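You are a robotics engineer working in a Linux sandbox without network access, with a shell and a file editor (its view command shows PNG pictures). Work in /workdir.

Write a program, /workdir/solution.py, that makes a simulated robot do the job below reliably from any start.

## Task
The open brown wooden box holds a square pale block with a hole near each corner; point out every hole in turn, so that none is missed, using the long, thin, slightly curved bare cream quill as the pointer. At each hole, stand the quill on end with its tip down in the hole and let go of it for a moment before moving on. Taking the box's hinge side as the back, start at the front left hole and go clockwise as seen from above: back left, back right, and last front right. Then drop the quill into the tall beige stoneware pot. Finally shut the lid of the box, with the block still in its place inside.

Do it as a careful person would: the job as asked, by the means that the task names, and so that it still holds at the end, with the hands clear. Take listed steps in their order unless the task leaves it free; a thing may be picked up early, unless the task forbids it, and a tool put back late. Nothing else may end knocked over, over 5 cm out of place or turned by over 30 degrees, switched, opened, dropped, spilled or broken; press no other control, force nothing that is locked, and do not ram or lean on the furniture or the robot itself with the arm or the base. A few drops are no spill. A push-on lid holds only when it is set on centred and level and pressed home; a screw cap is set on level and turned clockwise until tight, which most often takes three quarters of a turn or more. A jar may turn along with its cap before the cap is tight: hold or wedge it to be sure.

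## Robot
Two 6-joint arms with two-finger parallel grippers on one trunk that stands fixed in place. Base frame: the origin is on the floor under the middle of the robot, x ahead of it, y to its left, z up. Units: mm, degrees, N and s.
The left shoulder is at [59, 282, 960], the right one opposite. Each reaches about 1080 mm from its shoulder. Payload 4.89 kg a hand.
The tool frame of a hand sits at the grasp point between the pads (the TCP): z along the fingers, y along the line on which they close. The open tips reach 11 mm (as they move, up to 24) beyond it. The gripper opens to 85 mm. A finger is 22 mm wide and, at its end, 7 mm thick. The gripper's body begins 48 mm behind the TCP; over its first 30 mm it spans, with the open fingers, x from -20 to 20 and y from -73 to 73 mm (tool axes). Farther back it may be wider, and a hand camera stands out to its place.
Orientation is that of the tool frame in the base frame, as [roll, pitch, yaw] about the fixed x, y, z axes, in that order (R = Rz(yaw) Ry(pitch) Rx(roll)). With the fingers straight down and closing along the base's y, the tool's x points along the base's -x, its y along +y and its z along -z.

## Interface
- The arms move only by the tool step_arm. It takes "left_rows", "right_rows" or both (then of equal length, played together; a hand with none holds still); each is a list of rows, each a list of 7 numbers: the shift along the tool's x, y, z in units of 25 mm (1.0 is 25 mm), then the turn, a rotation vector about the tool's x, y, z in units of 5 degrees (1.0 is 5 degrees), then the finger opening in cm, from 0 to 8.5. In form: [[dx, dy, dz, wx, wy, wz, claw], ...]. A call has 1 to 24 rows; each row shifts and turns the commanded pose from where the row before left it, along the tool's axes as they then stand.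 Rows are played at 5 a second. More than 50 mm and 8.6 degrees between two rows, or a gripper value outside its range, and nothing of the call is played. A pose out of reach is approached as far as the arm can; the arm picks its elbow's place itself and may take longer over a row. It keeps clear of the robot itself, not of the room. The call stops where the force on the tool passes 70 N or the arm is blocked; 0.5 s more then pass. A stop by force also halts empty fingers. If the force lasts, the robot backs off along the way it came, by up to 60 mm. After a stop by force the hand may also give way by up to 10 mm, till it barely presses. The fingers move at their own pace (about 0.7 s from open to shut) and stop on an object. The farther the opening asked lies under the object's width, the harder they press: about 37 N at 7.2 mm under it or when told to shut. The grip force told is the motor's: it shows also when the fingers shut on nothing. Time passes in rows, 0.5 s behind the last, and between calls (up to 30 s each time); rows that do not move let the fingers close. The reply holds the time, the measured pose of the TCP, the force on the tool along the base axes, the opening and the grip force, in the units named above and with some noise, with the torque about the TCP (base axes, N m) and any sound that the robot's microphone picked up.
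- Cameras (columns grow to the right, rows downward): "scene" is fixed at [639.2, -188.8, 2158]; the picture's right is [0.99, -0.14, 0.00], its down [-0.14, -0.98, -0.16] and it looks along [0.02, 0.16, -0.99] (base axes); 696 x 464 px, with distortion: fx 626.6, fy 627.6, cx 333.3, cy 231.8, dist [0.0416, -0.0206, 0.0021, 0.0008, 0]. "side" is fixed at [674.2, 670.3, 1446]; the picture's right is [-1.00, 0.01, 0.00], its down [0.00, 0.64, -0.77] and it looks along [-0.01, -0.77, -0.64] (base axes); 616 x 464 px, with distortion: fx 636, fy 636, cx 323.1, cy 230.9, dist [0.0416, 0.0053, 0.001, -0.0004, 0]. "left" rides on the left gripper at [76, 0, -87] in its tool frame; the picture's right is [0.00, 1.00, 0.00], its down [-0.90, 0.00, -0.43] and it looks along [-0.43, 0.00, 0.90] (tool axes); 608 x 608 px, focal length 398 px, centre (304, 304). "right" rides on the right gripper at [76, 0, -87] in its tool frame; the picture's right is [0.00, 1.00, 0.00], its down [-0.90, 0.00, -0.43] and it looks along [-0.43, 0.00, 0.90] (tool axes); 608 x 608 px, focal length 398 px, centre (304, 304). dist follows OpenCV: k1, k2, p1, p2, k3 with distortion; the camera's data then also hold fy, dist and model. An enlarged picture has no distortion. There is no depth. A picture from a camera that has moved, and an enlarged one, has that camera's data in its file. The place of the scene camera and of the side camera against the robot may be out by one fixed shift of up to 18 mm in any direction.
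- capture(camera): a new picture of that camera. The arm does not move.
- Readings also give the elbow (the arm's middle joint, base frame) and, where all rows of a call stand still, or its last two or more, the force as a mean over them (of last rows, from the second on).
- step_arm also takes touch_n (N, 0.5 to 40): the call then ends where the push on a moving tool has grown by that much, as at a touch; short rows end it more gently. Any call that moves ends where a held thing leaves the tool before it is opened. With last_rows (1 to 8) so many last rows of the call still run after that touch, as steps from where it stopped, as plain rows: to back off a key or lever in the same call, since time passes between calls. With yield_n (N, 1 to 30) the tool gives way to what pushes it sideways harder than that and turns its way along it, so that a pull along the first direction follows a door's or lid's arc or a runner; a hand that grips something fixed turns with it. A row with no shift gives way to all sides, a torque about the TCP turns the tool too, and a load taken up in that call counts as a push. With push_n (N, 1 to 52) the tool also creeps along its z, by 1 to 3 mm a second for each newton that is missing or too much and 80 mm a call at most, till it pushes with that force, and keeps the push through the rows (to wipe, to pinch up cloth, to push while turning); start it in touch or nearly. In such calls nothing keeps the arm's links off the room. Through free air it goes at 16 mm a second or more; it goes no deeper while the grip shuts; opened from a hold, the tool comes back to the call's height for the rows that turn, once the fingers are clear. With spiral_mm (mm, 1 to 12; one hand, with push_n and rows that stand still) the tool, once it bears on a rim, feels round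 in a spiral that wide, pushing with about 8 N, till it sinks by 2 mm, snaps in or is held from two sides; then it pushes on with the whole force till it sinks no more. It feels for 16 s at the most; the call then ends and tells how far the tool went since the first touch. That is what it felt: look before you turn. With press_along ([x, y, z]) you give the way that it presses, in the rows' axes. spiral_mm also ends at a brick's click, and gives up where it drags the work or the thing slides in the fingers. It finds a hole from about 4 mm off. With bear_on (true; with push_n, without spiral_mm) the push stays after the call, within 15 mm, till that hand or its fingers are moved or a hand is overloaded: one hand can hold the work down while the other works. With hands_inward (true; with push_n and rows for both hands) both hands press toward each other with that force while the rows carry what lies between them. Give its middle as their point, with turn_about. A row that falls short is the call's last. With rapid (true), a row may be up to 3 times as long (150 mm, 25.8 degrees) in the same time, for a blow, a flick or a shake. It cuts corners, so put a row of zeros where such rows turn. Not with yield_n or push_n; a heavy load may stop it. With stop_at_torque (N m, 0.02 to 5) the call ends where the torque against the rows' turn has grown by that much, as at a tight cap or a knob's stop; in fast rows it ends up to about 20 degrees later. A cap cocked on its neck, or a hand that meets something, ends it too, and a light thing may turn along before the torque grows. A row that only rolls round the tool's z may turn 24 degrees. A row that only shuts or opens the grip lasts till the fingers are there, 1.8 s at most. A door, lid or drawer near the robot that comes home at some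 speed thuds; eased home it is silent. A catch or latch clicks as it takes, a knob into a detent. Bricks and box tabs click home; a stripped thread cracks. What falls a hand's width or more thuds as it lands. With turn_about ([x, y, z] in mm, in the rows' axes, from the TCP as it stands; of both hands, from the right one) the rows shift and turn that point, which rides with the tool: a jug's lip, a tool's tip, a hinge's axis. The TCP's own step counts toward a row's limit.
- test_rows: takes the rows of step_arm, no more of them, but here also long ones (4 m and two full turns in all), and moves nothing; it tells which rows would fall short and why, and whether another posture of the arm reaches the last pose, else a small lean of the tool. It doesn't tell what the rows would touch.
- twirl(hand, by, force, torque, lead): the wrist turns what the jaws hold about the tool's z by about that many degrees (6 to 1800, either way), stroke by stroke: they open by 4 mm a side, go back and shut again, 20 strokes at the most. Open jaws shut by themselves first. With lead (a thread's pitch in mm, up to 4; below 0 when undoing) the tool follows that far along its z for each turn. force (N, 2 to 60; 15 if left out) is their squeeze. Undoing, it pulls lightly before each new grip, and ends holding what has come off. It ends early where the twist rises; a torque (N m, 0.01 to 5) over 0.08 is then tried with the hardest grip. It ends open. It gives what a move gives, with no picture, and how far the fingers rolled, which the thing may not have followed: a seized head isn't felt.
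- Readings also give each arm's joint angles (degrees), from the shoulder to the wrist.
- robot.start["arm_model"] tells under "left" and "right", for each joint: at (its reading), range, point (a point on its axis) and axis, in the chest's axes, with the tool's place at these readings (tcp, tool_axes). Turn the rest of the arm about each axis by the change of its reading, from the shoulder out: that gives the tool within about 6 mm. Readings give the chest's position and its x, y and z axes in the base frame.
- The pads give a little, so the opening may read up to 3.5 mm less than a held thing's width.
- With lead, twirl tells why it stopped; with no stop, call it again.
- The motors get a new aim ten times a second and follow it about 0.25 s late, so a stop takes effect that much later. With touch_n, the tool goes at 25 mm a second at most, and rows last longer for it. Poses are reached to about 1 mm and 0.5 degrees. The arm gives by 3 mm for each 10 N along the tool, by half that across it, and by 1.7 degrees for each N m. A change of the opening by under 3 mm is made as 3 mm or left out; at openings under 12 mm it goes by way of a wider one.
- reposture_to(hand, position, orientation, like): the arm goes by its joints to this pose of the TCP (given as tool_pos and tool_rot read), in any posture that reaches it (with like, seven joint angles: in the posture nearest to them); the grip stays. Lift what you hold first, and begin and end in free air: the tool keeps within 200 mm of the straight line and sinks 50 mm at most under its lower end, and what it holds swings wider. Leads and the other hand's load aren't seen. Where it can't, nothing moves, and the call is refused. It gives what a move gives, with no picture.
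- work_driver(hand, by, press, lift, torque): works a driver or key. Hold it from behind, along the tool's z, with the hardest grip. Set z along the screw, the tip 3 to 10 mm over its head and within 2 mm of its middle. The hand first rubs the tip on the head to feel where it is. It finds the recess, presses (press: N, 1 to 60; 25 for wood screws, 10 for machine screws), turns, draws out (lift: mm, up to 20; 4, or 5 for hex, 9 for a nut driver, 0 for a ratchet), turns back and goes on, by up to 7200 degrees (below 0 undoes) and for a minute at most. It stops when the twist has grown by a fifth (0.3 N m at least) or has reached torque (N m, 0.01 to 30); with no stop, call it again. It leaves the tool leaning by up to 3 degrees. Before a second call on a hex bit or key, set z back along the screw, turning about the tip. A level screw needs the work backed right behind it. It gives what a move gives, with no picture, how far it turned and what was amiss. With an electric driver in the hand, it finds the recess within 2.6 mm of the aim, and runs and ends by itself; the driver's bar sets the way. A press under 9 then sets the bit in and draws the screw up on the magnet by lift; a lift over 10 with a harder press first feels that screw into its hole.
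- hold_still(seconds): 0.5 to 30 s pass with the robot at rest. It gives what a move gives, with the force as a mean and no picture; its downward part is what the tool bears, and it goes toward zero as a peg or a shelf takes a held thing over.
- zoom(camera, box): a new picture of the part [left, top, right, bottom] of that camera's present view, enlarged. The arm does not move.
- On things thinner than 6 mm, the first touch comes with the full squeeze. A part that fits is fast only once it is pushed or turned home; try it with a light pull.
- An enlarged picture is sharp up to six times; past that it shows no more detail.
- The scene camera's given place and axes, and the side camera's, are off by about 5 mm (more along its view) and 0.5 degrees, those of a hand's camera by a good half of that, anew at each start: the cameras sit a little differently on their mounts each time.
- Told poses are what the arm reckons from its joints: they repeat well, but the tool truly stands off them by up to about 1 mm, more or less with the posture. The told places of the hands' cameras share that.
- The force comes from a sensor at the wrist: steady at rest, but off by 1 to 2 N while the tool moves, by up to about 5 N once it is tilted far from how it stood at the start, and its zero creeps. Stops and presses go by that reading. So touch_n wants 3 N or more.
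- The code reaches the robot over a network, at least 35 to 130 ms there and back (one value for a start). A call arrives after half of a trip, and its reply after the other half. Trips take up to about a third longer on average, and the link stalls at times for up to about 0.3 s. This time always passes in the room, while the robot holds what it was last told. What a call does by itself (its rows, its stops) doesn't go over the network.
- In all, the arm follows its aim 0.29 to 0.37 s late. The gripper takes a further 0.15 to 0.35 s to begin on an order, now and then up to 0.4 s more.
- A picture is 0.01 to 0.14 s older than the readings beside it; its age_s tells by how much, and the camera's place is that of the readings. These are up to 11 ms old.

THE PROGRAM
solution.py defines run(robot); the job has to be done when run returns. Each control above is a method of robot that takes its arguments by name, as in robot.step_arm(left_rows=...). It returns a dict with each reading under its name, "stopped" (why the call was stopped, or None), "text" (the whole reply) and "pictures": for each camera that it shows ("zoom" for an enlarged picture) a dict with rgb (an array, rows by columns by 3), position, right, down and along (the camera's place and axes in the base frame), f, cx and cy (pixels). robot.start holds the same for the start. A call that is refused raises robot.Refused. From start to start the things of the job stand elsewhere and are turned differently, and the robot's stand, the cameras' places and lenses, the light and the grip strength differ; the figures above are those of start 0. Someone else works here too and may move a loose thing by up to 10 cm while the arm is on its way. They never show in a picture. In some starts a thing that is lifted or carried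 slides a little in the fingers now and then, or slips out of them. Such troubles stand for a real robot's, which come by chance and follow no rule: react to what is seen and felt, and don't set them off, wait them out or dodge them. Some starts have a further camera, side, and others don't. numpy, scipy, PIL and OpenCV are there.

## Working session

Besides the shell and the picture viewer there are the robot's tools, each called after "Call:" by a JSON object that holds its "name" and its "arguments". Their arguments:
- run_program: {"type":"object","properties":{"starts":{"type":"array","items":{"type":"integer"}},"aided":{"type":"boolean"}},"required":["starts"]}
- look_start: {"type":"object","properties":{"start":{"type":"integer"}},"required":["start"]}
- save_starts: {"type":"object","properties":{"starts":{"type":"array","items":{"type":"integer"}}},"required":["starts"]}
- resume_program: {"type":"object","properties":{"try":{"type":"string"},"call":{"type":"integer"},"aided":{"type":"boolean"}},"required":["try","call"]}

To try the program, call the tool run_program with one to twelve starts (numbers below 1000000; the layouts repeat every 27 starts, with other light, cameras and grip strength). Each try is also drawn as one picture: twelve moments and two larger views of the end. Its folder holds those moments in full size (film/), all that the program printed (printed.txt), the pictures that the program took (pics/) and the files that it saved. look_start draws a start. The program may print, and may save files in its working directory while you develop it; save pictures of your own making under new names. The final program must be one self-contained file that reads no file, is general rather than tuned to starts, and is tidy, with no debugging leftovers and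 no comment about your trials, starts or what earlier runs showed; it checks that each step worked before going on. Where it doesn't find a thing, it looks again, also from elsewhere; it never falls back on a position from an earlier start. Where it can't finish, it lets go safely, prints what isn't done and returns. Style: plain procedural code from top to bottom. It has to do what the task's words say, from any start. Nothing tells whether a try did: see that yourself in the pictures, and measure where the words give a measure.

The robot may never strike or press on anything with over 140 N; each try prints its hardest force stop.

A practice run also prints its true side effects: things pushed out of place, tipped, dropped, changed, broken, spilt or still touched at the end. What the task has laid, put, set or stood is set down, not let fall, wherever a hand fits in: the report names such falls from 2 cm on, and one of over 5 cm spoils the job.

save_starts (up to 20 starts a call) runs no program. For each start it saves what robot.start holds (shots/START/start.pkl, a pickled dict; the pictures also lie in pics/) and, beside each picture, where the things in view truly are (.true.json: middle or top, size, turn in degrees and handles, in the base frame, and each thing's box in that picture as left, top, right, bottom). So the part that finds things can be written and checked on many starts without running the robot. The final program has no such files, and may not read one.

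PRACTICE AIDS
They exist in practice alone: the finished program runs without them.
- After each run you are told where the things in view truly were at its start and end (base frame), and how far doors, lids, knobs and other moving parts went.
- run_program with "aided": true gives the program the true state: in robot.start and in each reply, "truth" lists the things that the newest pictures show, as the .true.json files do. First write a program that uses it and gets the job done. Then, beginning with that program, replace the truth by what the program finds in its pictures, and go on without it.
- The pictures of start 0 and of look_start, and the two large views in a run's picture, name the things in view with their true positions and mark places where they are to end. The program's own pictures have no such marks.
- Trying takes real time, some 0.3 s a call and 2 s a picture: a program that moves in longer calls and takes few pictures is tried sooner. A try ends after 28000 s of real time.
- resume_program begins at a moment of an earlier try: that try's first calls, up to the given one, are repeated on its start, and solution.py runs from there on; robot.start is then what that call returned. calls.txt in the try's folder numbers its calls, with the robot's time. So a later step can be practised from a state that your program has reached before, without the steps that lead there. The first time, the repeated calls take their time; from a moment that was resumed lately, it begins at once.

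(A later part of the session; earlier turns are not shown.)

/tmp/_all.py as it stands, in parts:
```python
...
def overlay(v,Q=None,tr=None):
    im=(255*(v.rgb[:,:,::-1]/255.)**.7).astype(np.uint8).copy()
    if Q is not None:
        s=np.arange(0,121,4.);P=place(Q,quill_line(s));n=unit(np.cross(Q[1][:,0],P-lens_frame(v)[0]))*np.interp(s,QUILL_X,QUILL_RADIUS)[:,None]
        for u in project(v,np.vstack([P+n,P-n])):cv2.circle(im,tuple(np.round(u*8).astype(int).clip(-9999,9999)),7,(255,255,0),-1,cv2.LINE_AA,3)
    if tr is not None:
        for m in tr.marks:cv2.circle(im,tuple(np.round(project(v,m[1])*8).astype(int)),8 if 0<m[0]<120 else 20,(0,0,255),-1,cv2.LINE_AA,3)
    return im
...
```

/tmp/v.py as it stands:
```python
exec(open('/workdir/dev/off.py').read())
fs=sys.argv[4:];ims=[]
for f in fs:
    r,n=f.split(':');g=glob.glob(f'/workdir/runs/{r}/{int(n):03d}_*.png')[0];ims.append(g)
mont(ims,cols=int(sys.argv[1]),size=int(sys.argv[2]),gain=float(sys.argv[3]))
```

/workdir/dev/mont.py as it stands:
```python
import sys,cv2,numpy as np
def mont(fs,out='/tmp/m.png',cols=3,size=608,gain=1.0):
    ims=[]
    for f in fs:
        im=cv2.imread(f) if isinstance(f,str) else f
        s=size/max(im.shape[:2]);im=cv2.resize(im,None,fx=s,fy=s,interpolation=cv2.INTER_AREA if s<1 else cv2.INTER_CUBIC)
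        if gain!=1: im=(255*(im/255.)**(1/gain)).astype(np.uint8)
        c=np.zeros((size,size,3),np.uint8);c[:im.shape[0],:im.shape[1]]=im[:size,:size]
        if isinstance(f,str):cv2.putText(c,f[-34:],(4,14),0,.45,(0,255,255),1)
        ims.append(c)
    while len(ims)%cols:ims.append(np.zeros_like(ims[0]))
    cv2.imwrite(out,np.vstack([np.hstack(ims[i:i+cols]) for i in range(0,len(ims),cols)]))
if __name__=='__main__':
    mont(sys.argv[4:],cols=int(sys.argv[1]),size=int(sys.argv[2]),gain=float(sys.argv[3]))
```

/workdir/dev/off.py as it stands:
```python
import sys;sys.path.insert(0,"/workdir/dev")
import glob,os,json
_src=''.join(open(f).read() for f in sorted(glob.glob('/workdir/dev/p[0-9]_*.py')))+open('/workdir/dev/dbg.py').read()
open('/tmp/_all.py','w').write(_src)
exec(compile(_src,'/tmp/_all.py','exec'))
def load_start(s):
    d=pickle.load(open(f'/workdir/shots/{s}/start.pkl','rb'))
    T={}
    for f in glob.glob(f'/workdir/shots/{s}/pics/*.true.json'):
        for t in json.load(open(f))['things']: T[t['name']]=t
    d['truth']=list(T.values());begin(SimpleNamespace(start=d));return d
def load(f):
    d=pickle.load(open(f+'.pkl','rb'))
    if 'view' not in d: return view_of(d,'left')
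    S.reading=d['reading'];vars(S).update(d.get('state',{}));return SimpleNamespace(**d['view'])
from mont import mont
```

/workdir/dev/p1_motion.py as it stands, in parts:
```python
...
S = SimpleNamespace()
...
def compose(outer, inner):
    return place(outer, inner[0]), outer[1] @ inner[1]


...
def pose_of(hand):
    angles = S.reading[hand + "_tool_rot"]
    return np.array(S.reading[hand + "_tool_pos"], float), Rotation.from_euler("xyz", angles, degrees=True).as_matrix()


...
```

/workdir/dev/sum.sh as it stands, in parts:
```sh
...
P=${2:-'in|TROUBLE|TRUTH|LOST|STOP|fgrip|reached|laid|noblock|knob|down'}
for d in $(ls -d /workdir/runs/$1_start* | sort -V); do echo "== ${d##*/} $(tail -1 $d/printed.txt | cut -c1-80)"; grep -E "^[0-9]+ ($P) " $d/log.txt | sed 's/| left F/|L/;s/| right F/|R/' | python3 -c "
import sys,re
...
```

Call:
{"name": "run_program", "arguments": {"starts": [1091,1092,1094,1096,1098,1099,1100,1101,1102,1103,1104,1105], "aided": true}}

```text
start 1091: the program ran to its end; ended at 362 s after 172 calls; force stops 0; side effects: none; picture: runs/026_start1091/film.png
truly, at the start (base frame, mm): curved long quill middle [680.0, -1.0, 762.0], turned -162.0 degrees; first jig hole top [761.0, 169.0, 771.0], turned -90.0 degrees; third jig hole top [799.0, 169.0, 771.0], turned -90.0 degrees; fourth jig hole top [799.0, 131.0, 771.0], turned -90.0 degrees; second jig hole top [761.0, 131.0, 771.0], turned -90.0 degrees; stoneware feather pot middle [713.0, -175.0, 822.0], turned 145.0 degrees; chair box lid middle [832.0, 150.0, 882.0], turned to 92.1 degrees (shut 0.0, open 105.0)
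truly, at the end (base frame, mm): curved long quill middle [711.0, -159.0, 823.0], turned 96.0 degrees; first jig hole top [760.0, 172.0, 771.0], turned -91.0 degrees; third jig hole top [798.0, 171.0, 771.0], turned -91.0 degrees; fourth jig hole top [797.0, 133.0, 771.0], turned -91.0 degrees; second jig hole top [759.0, 134.0, 771.0], turned -91.0 degrees; stoneware feather pot middle [713.0, -175.0, 822.0], turned 145.0 degrees; chair box lid middle [775.0, 150.0, 835.0], turned to -0.0 degrees (shut 0.0, open 105.0)
truly, parts that move: chair box lid turns from 0 (shut) to 105 (open) degrees: 92.1 at the start, -0 to 93 on the way, -0 at the end
Done.

start 1092: the program ran to its end; ended at 301 s after 171 calls; force stops 0; side effects: none; picture: runs/026_start1092/film.png
truly, at the start (base frame, mm): curved long quill middle [743.0, 23.0, 762.0], turned -166.0 degrees; first jig hole top [861.0, 269.0, 771.0], turned -90.0 degrees; third jig hole top [899.0, 269.0, 771.0], turned -90.0 degrees; fourth jig hole top [899.0, 231.0, 771.0], turned -90.0 degrees; second jig hole top [861.0, 231.0, 771.0], turned -90.0 degrees; stoneware feather pot middle [784.0, -150.0, 822.0], turned -41.0 degrees; chair box lid middle [932.0, 250.0, 882.0], turned to 92.1 degrees (shut 0.0, open 105.0)
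truly, at the end (base frame, mm): curved long quill middle [891.0, 264.0, 784.0], turned 65.0 degrees; first jig hole top [861.0, 269.0, 771.0], turned -90.0 degrees; third jig hole top [899.0, 269.0, 771.0], turned -90.0 degrees; fourth jig hole top [899.0, 231.0, 771.0], turned -90.0 degrees; second jig hole top [861.0, 231.0, 771.0], turned -90.0 degrees; stoneware feather pot middle [784.0, -150.0, 822.0], turned -41.0 degrees; chair box lid middle [932.0, 250.0, 882.0], turned to 92.2 degrees (shut 0.0, open 105.0)
truly, parts that move: chair box lid turns from 0 (shut) to 105 (open) degrees: 92.1 at the start, 92.1 to 92.2 on the way, 92.2 at the end
Trouble: the quill has left the fingers
Trouble: the quill has left the fingers
Trouble: no hand can get at the fallen quill
Trouble: no hand can get at the fallen quill
Trouble: no hand can get at the fallen quill
Not done (no hand can get at the fallen quill): pointing out the front left hole, pointing out the back left hole, pointing out the back right hole, pointing out the front right hole, dropping the quill into the pot, shutting the lid.

start 1094: the program ran to its end; ended at 397 s after 181 calls; force stops 0; side effects: none; picture: runs/026_start1094/film.png
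truly, at the start (base frame, mm): curved long quill middle [794.0, -111.0, 762.0], turned -130.0 degrees; first jig hole top [761.0, 169.0, 771.0], turned -90.0 degrees; third jig hole top [799.0, 169.0, 771.0], turned -90.0 degrees; fourth jig hole top [799.0, 131.0, 771.0], turned -90.0 degrees; second jig hole top [761.0, 131.0, 771.0], turned -90.0 degrees; stoneware feather pot middle [806.0, -448.0, 822.0], turned -144.0 degrees; chair box lid middle [832.0, 150.0, 882.0], turned to 92.1 degrees (shut 0.0, open 105.0); wooden chair box middle [780.0, 150.0, 795.0], turned -90.0 degrees; four-hole leg jig middle [780.0, 150.0, 774.0], turned -90.0 degrees
truly, at the end (base frame, mm): curved long quill middle [791.0, -445.0, 823.0], turned 161.0 degrees; first jig hole top [755.0, 169.0, 771.0], turned -90.0 degrees; third jig hole top [793.0, 169.0, 771.0], turned -90.0 degrees; fourth jig hole top [794.0, 131.0, 771.0], turned -90.0 degrees; second jig hole top [756.0, 131.0, 771.0], turned -90.0 degrees; stoneware feather pot middle [806.0, -448.0, 822.0], turned -144.0 degrees; chair box lid middle [773.0, 149.0, 835.0], turned to -0.0 degrees (shut 0.0, open 105.0)
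truly, parts that move: chair box lid turns from 0 (shut) to 105 (open) degrees: 92.1 at the start, -0 to 93 on the way, -0 at the end
Done.

start 1096: the program ran to its end; ended at 462 s after 229 calls; force stops 0; side effects: none; picture: runs/026_start1096/film.png
truly, at the start (base frame, mm): curved long quill middle [721.0, 16.0, 762.0], turned 84.0 degrees; first jig hole top [761.0, 219.0, 771.0], turned -90.0 degrees; third jig hole top [799.0, 219.0, 771.0], turned -90.0 degrees; fourth jig hole top [799.0, 181.0, 771.0], turned -90.0 degrees; second jig hole top [761.0, 181.0, 771.0], turned -90.0 degrees; stoneware feather pot middle [720.0, -250.0, 822.0], turned 4.0 degrees; chair box lid middle [832.0, 200.0, 882.0], turned to 92.1 degrees (shut 0.0, open 105.0)
truly, at the end (base frame, mm): curved long quill middle [707.0, -241.0, 823.0], turned 136.0 degrees; first jig hole top [757.0, 216.0, 771.0], turned -90.0 degrees; third jig hole top [795.0, 216.0, 771.0], turned -90.0 degrees; fourth jig hole top [795.0, 178.0, 771.0], turned -90.0 degrees; second jig hole top [757.0, 178.0, 771.0], turned -90.0 degrees; stoneware feather pot middle [720.0, -250.0, 822.0], turned 4.0 degrees; chair box lid middle [773.0, 198.0, 835.0], turned to -0.0 degrees (shut 0.0, open 105.0)
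truly, parts that move: chair box lid turns from 0 (shut) to 105 (open) degrees: 92.1 at the start, -0 to 93 on the way, -0 at the end
Trouble: the fingers missed the quill
Done.

start 1098: the program ran to its end; ended at 512 s after 253 calls; force stops 0; side effects: none; picture: runs/026_start1098/film.png
truly, at the start (base frame, mm): curved long quill middle [782.0, 6.0, 762.0], turned -59.0 degrees; first jig hole top [811.0, 169.0, 771.0], turned -90.0 degrees; third jig hole top [849.0, 169.0, 771.0], turned -90.0 degrees; fourth jig hole top [849.0, 131.0, 771.0], turned -90.0 degrees; second jig hole top [811.0, 131.0, 771.0], turned -90.0 degrees; stoneware feather pot middle [705.0, -292.0, 822.0], turned 160.0 degrees; chair box lid middle [882.0, 150.0, 882.0], turned to 92.1 degrees (shut 0.0, open 105.0); wooden chair box middle [830.0, 150.0, 795.0], turned -90.0 degrees
truly, at the end (base frame, mm): curved long quill middle [698.0, -278.0, 823.0], turned 105.0 degrees; first jig hole top [803.0, 168.0, 771.0], turned -88.0 degrees; third jig hole top [841.0, 169.0, 771.0], turned -88.0 degrees; fourth jig hole top [842.0, 131.0, 771.0], turned -88.0 degrees; second jig hole top [804.0, 130.0, 771.0], turned -88.0 degrees; stoneware feather pot middle [705.0, -292.0, 822.0], turned 160.0 degrees; chair box lid middle [823.0, 149.0, 835.0], turned to -0.0 degrees (shut 0.0, open 105.0)
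truly, parts that move: chair box lid turns from 0 (shut) to 105 (open) degrees: 92.1 at the start, -0 to 93.1 on the way, -0 at the end
Trouble: the quill has left the fingers
Trouble: the quill has left the fingers
Done.

start 1099: the program ran to its end; ended at 384 s after 186 calls; force stops 0; side effects: none; picture: runs/026_start1099/film.png
truly, at the start (base frame, mm): curved long quill middle [725.0, 125.0, 762.0], turned -58.0 degrees; first jig hole top [811.0, 219.0, 771.0], turned -90.0 degrees; third jig hole top [849.0, 219.0, 771.0], turned -90.0 degrees; fourth jig hole top [849.0, 181.0, 771.0], turned -90.0 degrees; second jig hole top [811.0, 181.0, 771.0], turned -90.0 degrees; stoneware feather pot middle [854.0, -283.0, 822.0], turned -160.0 degrees; chair box lid middle [882.0, 200.0, 882.0], turned to 92.1 degrees (shut 0.0, open 105.0); wooden chair box middle [830.0, 200.0, 795.0], turned -90.0 degrees
truly, at the end (base frame, mm): curved long quill middle [837.0, -282.0, 823.0], turned 169.0 degrees; first jig hole top [805.0, 216.0, 771.0], turned -90.0 degrees; third jig hole top [843.0, 216.0, 771.0], turned -90.0 degrees; fourth jig hole top [842.0, 178.0, 771.0], turned -90.0 degrees; second jig hole top [804.0, 178.0, 771.0], turned -90.0 degrees; stoneware feather pot middle [854.0, -283.0, 822.0], turned -160.0 degrees; chair box lid middle [822.0, 200.0, 835.0], turned to -0.0 degrees (shut 0.0, open 105.0)
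truly, parts that move: chair box lid turns from 0 (shut) to 105 (open) degrees: 92.1 at the start, 0 to 93.2 on the way, -0 at the end
Done.

start 1100: the program ran to its end; ended at 174 s after 102 calls; force stops 0; side effects: none; picture: runs/026_start1100/film.png
truly, at the start (base frame, mm): curved long quill middle [760.0, -193.0, 762.0], turned 79.0 degrees; first jig hole top [811.0, 219.0, 771.0], turned -90.0 degrees; third jig hole top [849.0, 219.0, 771.0], turned -90.0 degrees; fourth jig hole top [849.0, 181.0, 771.0], turned -90.0 degrees; second jig hole top [811.0, 181.0, 771.0], turned -90.0 degrees; stoneware feather pot middle [821.0, -373.0, 822.0], turned 41.0 degrees; chair box lid middle [882.0, 200.0, 882.0], turned to 92.1 degrees (shut 0.0, open 105.0)
truly, at the end (base frame, mm): curved long quill middle [763.0, -193.0, 762.0], turned 80.0 degrees; first jig hole top [811.0, 219.0, 771.0], turned -90.0 degrees; third jig hole top [849.0, 219.0, 771.0], turned -90.0 degrees; fourth jig hole top [849.0, 181.0, 771.0], turned -90.0 degrees; second jig hole top [811.0, 181.0, 771.0], turned -90.0 degrees; stoneware feather pot middle [821.0, -373.0, 822.0], turned 41.0 degrees; chair box lid middle [882.0, 200.0, 882.0], turned to 92.1 degrees (shut 0.0, open 105.0)
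truly, parts that move: chair box lid turns from 0 (shut) to 105 (open) degrees: 92.1 at the start, 92.1 to 92.1 on the way, 92.1 at the end
Trouble: the quill has left the fingers
Trouble: no free way for the right hand
Trouble: no free way for the right hand
Trouble: no free way for the right hand
Not done (no free way for the right hand): pointing out the front left hole, pointing out the back left hole, pointing out the back right hole, pointing out the front right hole, dropping the quill into the pot, shutting the lid.

start 1101: the program ran to its end; ended at 363 s after 180 calls; force stops 0; side effects: none; picture: runs/026_start1101/film.png
truly, at the start (base frame, mm): curved long quill middle [762.0, -15.0, 762.0], turned -150.0 degrees; first jig hole top [811.0, 219.0, 771.0], turned -90.0 degrees; third jig hole top [849.0, 219.0, 771.0], turned -90.0 degrees; fourth jig hole top [849.0, 181.0, 771.0], turned -90.0 degrees; second jig hole top [811.0, 181.0, 771.0], turned -90.0 degrees; stoneware feather pot middle [836.0, -124.0, 822.0], turned 18.0 degrees; chair box lid middle [882.0, 200.0, 882.0], turned to 92.1 degrees (shut 0.0, open 105.0)
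truly, at the end (base frame, mm): curved long quill middle [820.0, -123.0, 823.0], turned 170.0 degrees; first jig hole top [806.0, 220.0, 771.0], turned -90.0 degrees; third jig hole top [844.0, 220.0, 771.0], turned -90.0 degrees; fourth jig hole top [844.0, 182.0, 771.0], turned -90.0 degrees; second jig hole top [806.0, 182.0, 771.0], turned -90.0 degrees; stoneware feather pot middle [836.0, -124.0, 822.0], turned 18.0 degrees; chair box lid middle [823.0, 200.0, 835.0], turned to -0.0 degrees (shut 0.0, open 105.0)
truly, parts that move: chair box lid turns from 0 (shut) to 105 (open) degrees: 92.1 at the start, -0 to 93 on the way, -0 at the end
Done.

start 1102: the program ran to its end; ended at 404 s after 202 calls; force stops 0; side effects: none; picture: runs/026_start1102/film.png
truly, at the start (base frame, mm): curved long quill middle [798.0, -100.0, 762.0], turned 160.0 degrees; first jig hole top [811.0, 169.0, 771.0], turned -90.0 degrees; third jig hole top [849.0, 169.0, 771.0], turned -90.0 degrees; fourth jig hole top [849.0, 131.0, 771.0], turned -90.0 degrees; second jig hole top [811.0, 131.0, 771.0], turned -90.0 degrees; stoneware feather pot middle [766.0, -12.0, 822.0], turned -108.0 degrees; chair box lid middle [882.0, 150.0, 882.0], turned to 92.1 degrees (shut 0.0, open 105.0)
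truly, at the end (base frame, mm): curved long quill middle [756.0, 0.0, 823.0], turned 118.0 degrees; first jig hole top [805.0, 171.0, 771.0], turned -89.0 degrees; third jig hole top [843.0, 171.0, 771.0], turned -89.0 degrees; fourth jig hole top [844.0, 133.0, 771.0], turned -89.0 degrees; second jig hole top [806.0, 133.0, 771.0], turned -89.0 degrees; stoneware feather pot middle [766.0, -12.0, 822.0], turned -108.0 degrees; chair box lid middle [823.0, 149.0, 835.0], turned to -0.0 degrees (shut 0.0, open 105.0)
truly, parts that move: chair box lid turns from 0 (shut) to 105 (open) degrees: 92.1 at the start, -0 to 92.9 on the way, -0 at the end
Done.

start 1103: the program ran to its end; ended at 363 s after 182 calls; force stops 0; side effects: none; picture: runs/026_start1103/film.png
truly, at the start (base frame, mm): curved long quill middle [712.0, 99.0, 762.0], turned -55.0 degrees; first jig hole top [811.0, 219.0, 771.0], turned -90.0 degrees; third jig hole top [849.0, 219.0, 771.0], turned -90.0 degrees; fourth jig hole top [849.0, 181.0, 771.0], turned -90.0 degrees; second jig hole top [811.0, 181.0, 771.0], turned -90.0 degrees; stoneware feather pot middle [785.0, -356.0, 822.0], turned 154.0 degrees; chair box lid middle [882.0, 200.0, 882.0], turned to 92.1 degrees (shut 0.0, open 105.0)
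truly, at the end (base frame, mm): curved long quill middle [788.0, -341.0, 823.0], turned 76.0 degrees; first jig hole top [804.0, 218.0, 771.0], turned -91.0 degrees; third jig hole top [842.0, 217.0, 771.0], turned -91.0 degrees; fourth jig hole top [841.0, 179.0, 771.0], turned -91.0 degrees; second jig hole top [803.0, 180.0, 771.0], turned -91.0 degrees; stoneware feather pot middle [785.0, -356.0, 822.0], turned 154.0 degrees; chair box lid middle [821.0, 200.0, 835.0], turned to -0.0 degrees (shut 0.0, open 105.0)
truly, parts that move: chair box lid turns from 0 (shut) to 105 (open) degrees: 92.1 at the start, -0 to 93.1 on the way, -0 at the end; vice jaw slides from 0 (shut) to 12 (open) mm: 0 at the start, 0 to 0 on the way, 0 at the end
Done.

start 1104: the program ran to its end; ended at 352 s after 172 calls; force stops 0; side effects: none; picture: runs/026_start1104/film.png
truly, at the start (base frame, mm): curved long quill middle [701.0, 72.0, 762.0], turned 54.0 degrees; first jig hole top [811.0, 219.0, 771.0], turned -90.0 degrees; third jig hole top [849.0, 219.0, 771.0], turned -90.0 degrees; fourth jig hole top [849.0, 181.0, 771.0], turned -90.0 degrees; second jig hole top [811.0, 181.0, 771.0], turned -90.0 degrees; stoneware feather pot middle [809.0, -336.0, 822.0], turned -151.0 degrees; chair box lid middle [882.0, 200.0, 882.0], turned to 92.1 degrees (shut 0.0, open 105.0)
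truly, at the end (base frame, mm): curved long quill middle [793.0, -332.0, 823.0], turned 161.0 degrees; first jig hole top [806.0, 221.0, 771.0], turned -90.0 degrees; third jig hole top [844.0, 222.0, 771.0], turned -90.0 degrees; fourth jig hole top [845.0, 184.0, 771.0], turned -90.0 degrees; second jig hole top [807.0, 183.0, 771.0], turned -90.0 degrees; stoneware feather pot middle [809.0, -336.0, 822.0], turned -151.0 degrees; chair box lid middle [822.0, 200.0, 835.0], turned to -0.0 degrees (shut 0.0, open 105.0)
truly, parts that move: chair box lid turns from 0 (shut) to 105 (open) degrees: 92.1 at the start, -0 to 92.9 on the way, -0 at the end; vice jaw slides from 0 (shut) to 12 (open) mm: 0 at the start, 0 to 0 on the way, 0 at the end
Done.

start 1105: the program ran to its end; ended at 181 s after 106 calls; force stops 0; side effects: none; picture: runs/026_start1105/film.png
truly, at the start (base frame, mm): curved long quill middle [689.0, -204.0, 762.0], turned -173.0 degrees; first jig hole top [761.0, 219.0, 771.0], turned -90.0 degrees; third jig hole top [799.0, 219.0, 771.0], turned -90.0 degrees; fourth jig hole top [799.0, 181.0, 771.0], turned -90.0 degrees; second jig hole top [761.0, 181.0, 771.0], turned -90.0 degrees; stoneware feather pot middle [675.0, -120.0, 822.0], turned 76.0 degrees; chair box lid middle [832.0, 200.0, 882.0], turned to 92.1 degrees (shut 0.0, open 105.0); wooden chair box middle [780.0, 200.0, 795.0], turned -90.0 degrees; four-hole leg jig middle [780.0, 200.0, 774.0], turned -90.0 degrees
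truly, at the end (base frame, mm): curved long quill middle [719.0, -203.0, 762.0], turned -153.0 degrees; first jig hole top [761.0, 219.0, 771.0], turned -90.0 degrees; third jig hole top [799.0, 219.0, 771.0], turned -90.0 degrees; fourth jig hole top [799.0, 181.0, 771.0], turned -90.0 degrees; second jig hole top [761.0, 181.0, 771.0], turned -90.0 degrees; stoneware feather pot middle [675.0, -120.0, 822.0], turned 76.0 degrees; chair box lid middle [832.0, 200.0, 882.0], turned to 92.1 degrees (shut 0.0, open 105.0); white soaking dish middle [945.0, -430.0, 780.0], turned -90.0 degrees; long feather tray middle [1030.0, -285.0, 770.0], turned -90.0 degrees; white goose feather middle [1030.0, -246.0, 770.0], turned -1.0 degrees; barred tail feather middle [1034.0, -287.0, 770.0], turned 0.0 degrees; barred wing feather middle [1019.0, -64.0, 764.0], turned -21.0 degrees; dark grey feather middle [932.0, 40.0, 763.0], turned 65.0 degrees; black-tipped feather middle [1038.0, -326.0, 769.0], turned 1.0 degrees; tan downy feather middle [1045.0, -38.0, 764.0], turned -12.0 degrees; speckled pheasant feather middle [1041.0, -53.0, 763.0], turned -11.0 degrees
truly, parts that move: chair box lid turns from 0 (shut) to 105 (open) degrees: 92.1 at the start, 92.1 to 92.1 on the way, 92.1 at the end
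Trouble: no free way for the left hand
Trouble: no free way for the left hand
Trouble: no free way for the left hand
Not done (no free way for the left hand): pointing out the front left hole, pointing out the back left hole, pointing out the back right hole, pointing out the front right hole, dropping the quill into the pot, shutting the lid.
Trouble: no free way for the left hand
Trouble: no free way for the left hand
Trouble: no free way for the left hand
The hands couldn't be cleared.
```

```bash
cd /workdir; for s in 1092 1100 1105 1098 1096; do echo == $s; grep -E "^[0-9]+ (LOST|TROUBLE|TRUTH|fgrip|reached|laid|noblock|grip|pinched|grasp) " runs/026_start$s/log.txt | sed 's/  */ /g;s/| left F/|L/;s/| right F/|R/;s/stopped in row \([0-9]*\).*measured one/row \1/' | cut -c1-130 | head -12; done
```

```text
== 1092
120 grip left (100.0, 20, 0)
132 grip left (100.0, 20, 0)
145 pinched |L [0.6, 0.0, 3.1] w 2.8 24.5
150 LOST left row 11 [-57.85 -80.86 78.25] [-0.17 -0.94 0.28]
150 TROUBLE point_out the quill has left the fingers
150 TRUTH ([853.0, 95.0, 762.0], -85.0, 0)
164 grip right (100.0, 20, 0)
189 pinched |R [0.6, 0.8, 2.7] w 2.8 24.3
205 grasp 039 040 moved [13.99 2.99 4.13] pinch [11.9 -1.3 28.41] [(79.5, 95.0, [0.0]), (62.5, 104.0, [])]
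209 grasp 041 042 moved [0.26 0.82 1.65] pinch [-1.76 -1.95 24.71] [(74.0, 77.0, []), (94.5, 109.5, [])]
221 grasp 043 044 moved [-4.7 6.91 -5.32] pinch [-6.59 -1.46 22.69] [(73.0, 91.0, [0.0]), (78.5, 106.5, [])]
225 grasp 045 046 moved [0.16 0.6 1.83] pinch [-1.18 -1.05 25.01] [(69.5, 71.5, []), (97.5, 109.0, [])]
== 1100
127 grip left (100.0, 20, 0)
153 pinched |L [-0.4, -1.1, 1.8] w 3.0 29.6
155 LOST left row 8 [ -78.35 -448.38 41.12] [0.23 0.97 0. ]
155 TROUBLE point_out the quill has left the fingers
155 TRUTH ([763.0, -193.0, 762.0], 80.0, 0)
161 TROUBLE point_out no free way for the right hand
161 TRUTH ([763.0, -193.0, 762.0], 80.0, 0)
162 TROUBLE point_out no free way for the right hand
162 TRUTH ([763.0, -193.0, 762.0], 80.0, 0)
164 TROUBLE point_out no free way for the right hand
164 TRUTH ([763.0, -193.0, 762.0], 80.0, 0)
== 1105
124 grip left (100.0, 20, 0)
153 pinched |L [1.8, 0.4, 2.1] w 2.9 38.8
161 TROUBLE point_out no free way for the left hand
161 TRUTH ([689.0, -203.0, 830.0], -173.0, 1)
163 TROUBLE point_out no free way for the left hand
163 TRUTH ([689.0, -203.0, 830.0], -173.0, 1)
166 TROUBLE point_out no free way for the left hand
166 TRUTH ([689.0, -203.0, 830.0], -173.0, 1)
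173 laid [-0.15 0.26 -0.01] [ 718.66 -204.23 761.33] |L [1.8, 0.7, 1.1] w 2.9 38.5
177 TROUBLE travel no free way for the left hand
177 TRUTH ([719.0, -203.0, 762.0], -153.0, 0)
177 TROUBLE travel no free way for the left hand
== 1098
123 grip right (100.0, 20, 0)
142 pinched |R [0.1, -1.1, 3.4] w 2.9 36.6
150 LOST right row 3 [-86.93 -77.31 54.85] [ 0.63 -0.76 0.18]
150 TROUBLE point_out the quill has left the fingers
150 TRUTH ([742.0, 8.0, 762.0], -70.0, 179)
164 grip left (100.0, 20, 0)
183 pinched |L [-0.3, -0.1, 4.2] w 3.1 36.5
198 grasp 033 034 moved [ 0.06 -1.23 -0.22] pinch [-2.96 0.38 25.72] [(79.0, 81.0, [0.0]), (90.5, 107.5, [])]
202 grasp 035 036 moved [ 0.12 -0.52 0. ] pinch [-2.57 0.4 25.13] [(50.0, 57.5, []), (89.5, 99.5, [])]
226 pinched |L [0.9, -2.6, -0.1] w 3.6 37.6
232 grasp 039 040 moved [ 1.01 -0.83 -1.12] pinch [ 2.28 0.49 15.23] [(86.5, 86.5, []), (77.0, 84.0, [])]
256 pinched |L [0.9, -2.3, -0.4] w 3.6 38.2
== 1096
109 grip left (100.0, 15, 12)
142 TROUBLE point_out the fingers missed the quill
142 TRUTH ([731.0, 15.0, 764.0], 91.0, 90)
158 grip left (116, 0, 0)
180 pinched |L [-0.2, -0.5, 3.5] w 2.8 15.8
189 laid [0.02 0.2 0.1 ] [729.74 17.6 761.22] |L [0.9, -0.4, 1.4] w 2.8 15.5
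205 grip left (100.0, 20, 0)
227 pinched |L [0.4, -1.9, 2.8] w 2.8 16.5
242 grasp 046 047 moved [ 0.43 0.69 -0.96] pinch [-2.18 0.17 23.56] [(81.0, 81.0, [0.0]), (91.5, 103.0, [])]
246 grasp 048 049 moved [-0.49 0.12 0.96] pinch [-2.55 0.18 24.23] [(54.5, 56.0, []), (90.5, 96.5, [])]
270 pinched |L [-1.4, -0.3, -1.5] w 3.6 17.4
276 grasp 052 053 moved [-0.03 0.51 -0.18] pinch [ 3.1 0.41 13.8 ] [(85.0, 85.0, []), (80.5, 81.0, [])]
```

```bash
cd /workdir; sed -n '/^189 /,$p' runs/026_start1092/log.txt | grep -vE " (trouble|fallen|over) " | sed 's/  */ /g;s/| left F/|L/;s/| right F/|R/;s/stopped in row \([0-9]*\).*measured one/row \1/' | cut -c1-150 | head -14; python3 /tmp/v.py 4 400 0.7 026_start1092:39 026_start1092:40 026_start1092:43 026_start1092:45 $(ls runs/026_start1100/*_trouble.png | head -3 | sed 's/runs\///;s/\//:/;s/_trouble.png//' ) $(ls runs/026_start1105/*_trouble.png | sed -n 3p | sed 's/runs\///;s/\//:/;s/_trouble.png//' )
```

```text
189 pinched |R [0.6, 0.8, 2.7] w 2.8 24.3
205 grasp 039 040 moved [13.99 2.99 4.13] pinch [11.9 -1.3 28.41] [(79.5, 95.0, [0.0]), (62.5, 104.0, [])]
209 grasp 041 042 moved [0.26 0.82 1.65] pinch [-1.76 -1.95 24.71] [(74.0, 77.0, []), (94.5, 109.5, [])]
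217 in 0 0 [ -0.15 -0. -15.4 ] |R [1.4, 0.0, 8.4] w 2.8 24.6
221 grasp 043 044 moved [-4.7 6.91 -5.32] pinch [-6.59 -1.46 22.69] [(73.0, 91.0, [0.0]), (78.5, 106.5, [])]
225 grasp 045 046 moved [0.16 0.6 1.83] pinch [-1.18 -1.05 25.01] [(69.5, 71.5, []), (97.5, 109.0, [])]
234 in 0 0 [ -0.51 -0.51 -19.77] |R [2.1, 0.2, 3.1] w 2.3 23.9
236 LOST right row 6 [-19.46 18.52 57.39] [-0.02 0.05 1. ]
236 TROUBLE point_out the quill has left the fingers
236 TRUTH ([891.0, 264.0, 784.0], 66.0, 84)
262 search 050 051 052
262 TRUTH ([891.0, 264.0, 784.0], 65.0, 90)
275 search 056 057 058
275 TRUTH ([891.0, 264.0, 784.0], 65.0, 90)
```

View /tmp/m.png

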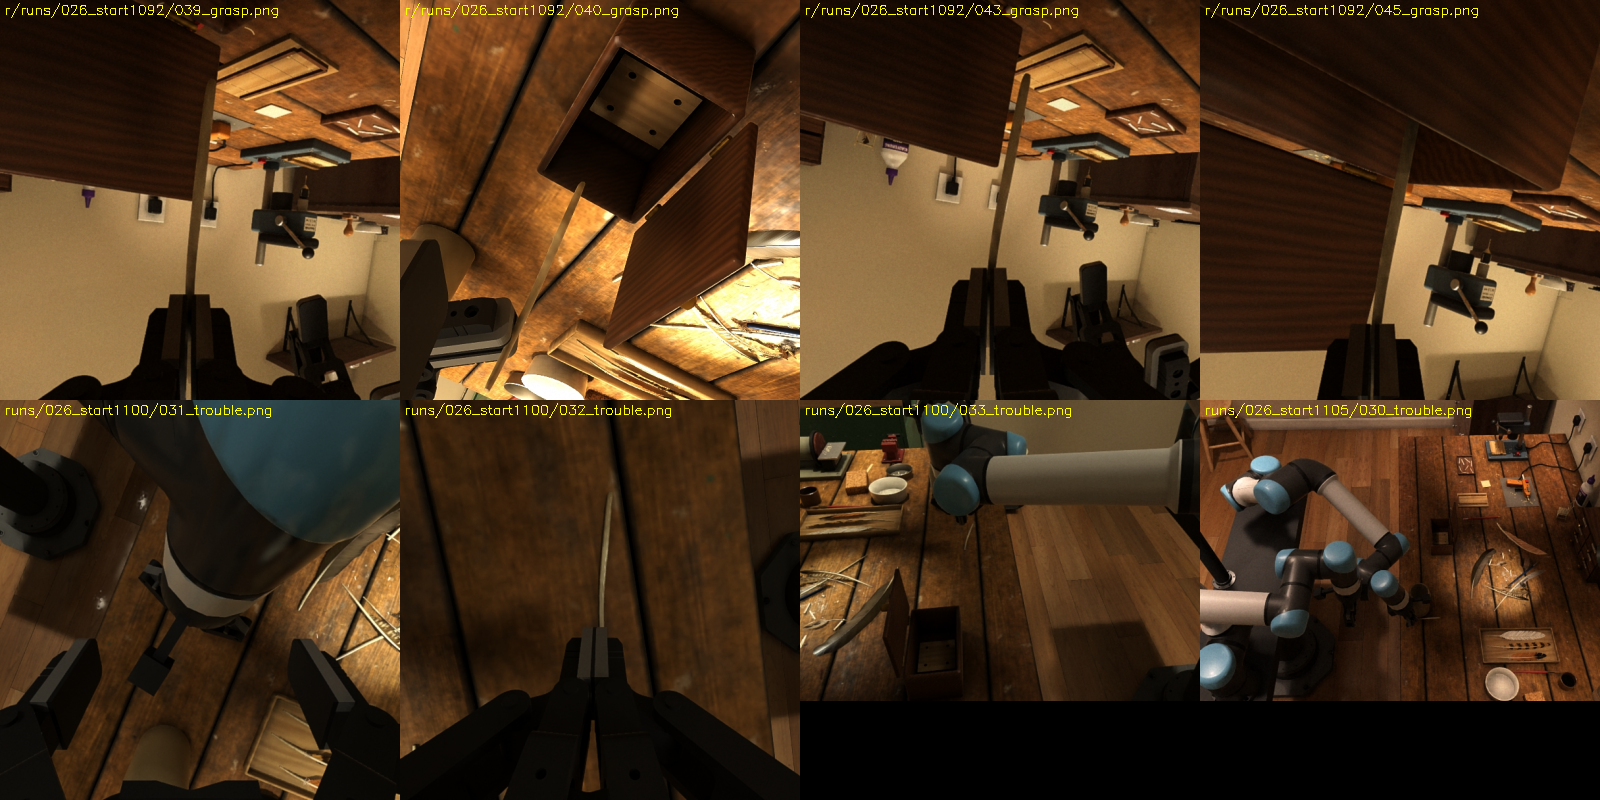

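```bash
cd /workdir; cat > /tmp/g.py <<'E'
exec(open('/workdir/dev/off.py').read())
load_start(0);ims=[];d='026_start1092'
for n,m in ((39,41),(40,41),(41,43),(42,43),(43,45),(44,45),(45,47),(46,47)):
    g=glob.glob(f'/workdir/runs/{d}/{m:03d}_*.pkl')[0][:-4];load(g);G=S.grasp
    v=load(f'/workdir/runs/{d}/{n:03d}_grasp');Q=compose(pose_of(S.holder),G)
    im=overlay(v,Q);cv2.imwrite(f'/tmp/o{len(ims)}.png',im);ims.append(f'/tmp/o{len(ims)}.png')
mont(ims,cols=4,size=480,gain=1)
E
python3 /tmp/g.py; for f in runs/02[1256]_*/log.txt; do awk -v f=${f:5:14} '/ grasp .*\[0\.0\]/{sub(/pinch.*/,"");sub(/.*moved/,"");g=$0} / in [0-3] /{if(g!=""){match($0,/\[[^]]*\]/);print f,g,substr($0,RSTART,RLENGTH);g=""}}' $f; done | sed 's/  */ /g;s/\/log.*t / /' | awk '{printf "%-62s%s",$0,(NR%2?"":"\n")}'
```

```text
021_start0/log [ 1.69 6.96 -0.36] [ -1.09 0.27 -13.51]        021_start1/log [-0.04 0.66 0.89] [ 0.21 -0.08 -12.06]         
021_start1/log [-0.34 -0.77 -0.58] [ -0.42 -0.71 -12.22]      021_start10/lo [ 0.08 0.72 -0.49] [ -0.64 -1.82 -11.56]       
021_start17/lo [ 0.57 0.22 -0.39] [ -0.14 -0.56 -11.65]       022_start0/log [1.57 0.27 0.87] [ -0.77 -0.58 -13.78]         
022_start0/log [ 0. -1.91 -1.3 ] [ -0.15 -0.62 -12.04]        022_start15/lo [-0.25 0.6 -0.13] [ -0.41 -0.61 -11.54]        
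022_start17/lo [-0.32 1.42 -0.01] [ -0.58 0.08 -11.72]        022_start6/log [-1.56 0.37 0.64] [ -0.14 -0.48 -11.94]        
022_start6/log [-1.02 1.44 -4.54] [ -1.91 0.65 -12.06]        025_start0/log [2.01 0.41 0.35] [ -0.21 -1.58 -13.19]         
025_start0/log [ 0.08 -1.41 -0.49] [ -0.48 -0.39 -12.92]      025_start15/lo [-0.29 1.47 -0.55] [ -0.31 -1.39 -11.8 ]       
025_start15/lo [ 0. 1.68 -1.93] [ -0.17 -1.15 -10.69]         025_start17/lo [-0.34 0.96 -0.52] [ -0.35 -0.17 -11.78]       
025_start5/log [ 0.34 -5.36 -3.46] [ 0.49 1.3 -11.74]         025_start6/log [6.09 1.72 3.19] [ -0.23 1.73 -19.14]          
025_start6/log [ 0.55 -1.41 -2.1 ] [ 0.01 0.43 -12.89]        025_start7/log [6.23 1.22 2.68] [ -1.1 1.13 -18.78]           
025_start7/log [-6.29 -0.81 -2.24] [ -1.01 0.72 -11.98]       026_start1091/ [-0.73 8.33 -1.55] [ 0.19 -0.72 -10.35]        
026_start1092/ [13.99 2.99 4.13] [ -0.15 -0. -15.4 ]          026_start1092/ [-4.7 6.91 -5.32] [ -0.51 -0.51 -19.77]        
026_start1094/ [-0.28 1.18 -0.64] [ -0.54 0.34 -11.67]        026_start1096/ [ 0.43 0.69 -0.96] [ -0.92 -0.7 -11.38]        
026_start1098/ [ 0.06 -1.23 -0.22] [ -0.47 -0.59 -12.74]      026_start1098/ [-0.39 0.88 -0.88] [ 0.44 0.5 -11.72]          
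026_start1099/ [-0.27 -0.55 -0.78] [ -0.46 -0.18 -11.75]      026_start1101/ [-0.07 0.44 -0.23] [ -0.53 0.69 -11.87]        
026_start1102/ [-0.4 0.62 -0.5 ] [ -0.67 0.39 -12.32]         026_start1103/ [ 0.57 0.69 -0.56] [ -0.35 -0.12 -11.61]       
026_start1103/ [ 4.7 1.63 15.12] [ 0.13 0.95 -11.21]          026_start1104/ [-0.18 0.68 -1.33] [ -0.33 0.26 -11.9 ]        
```

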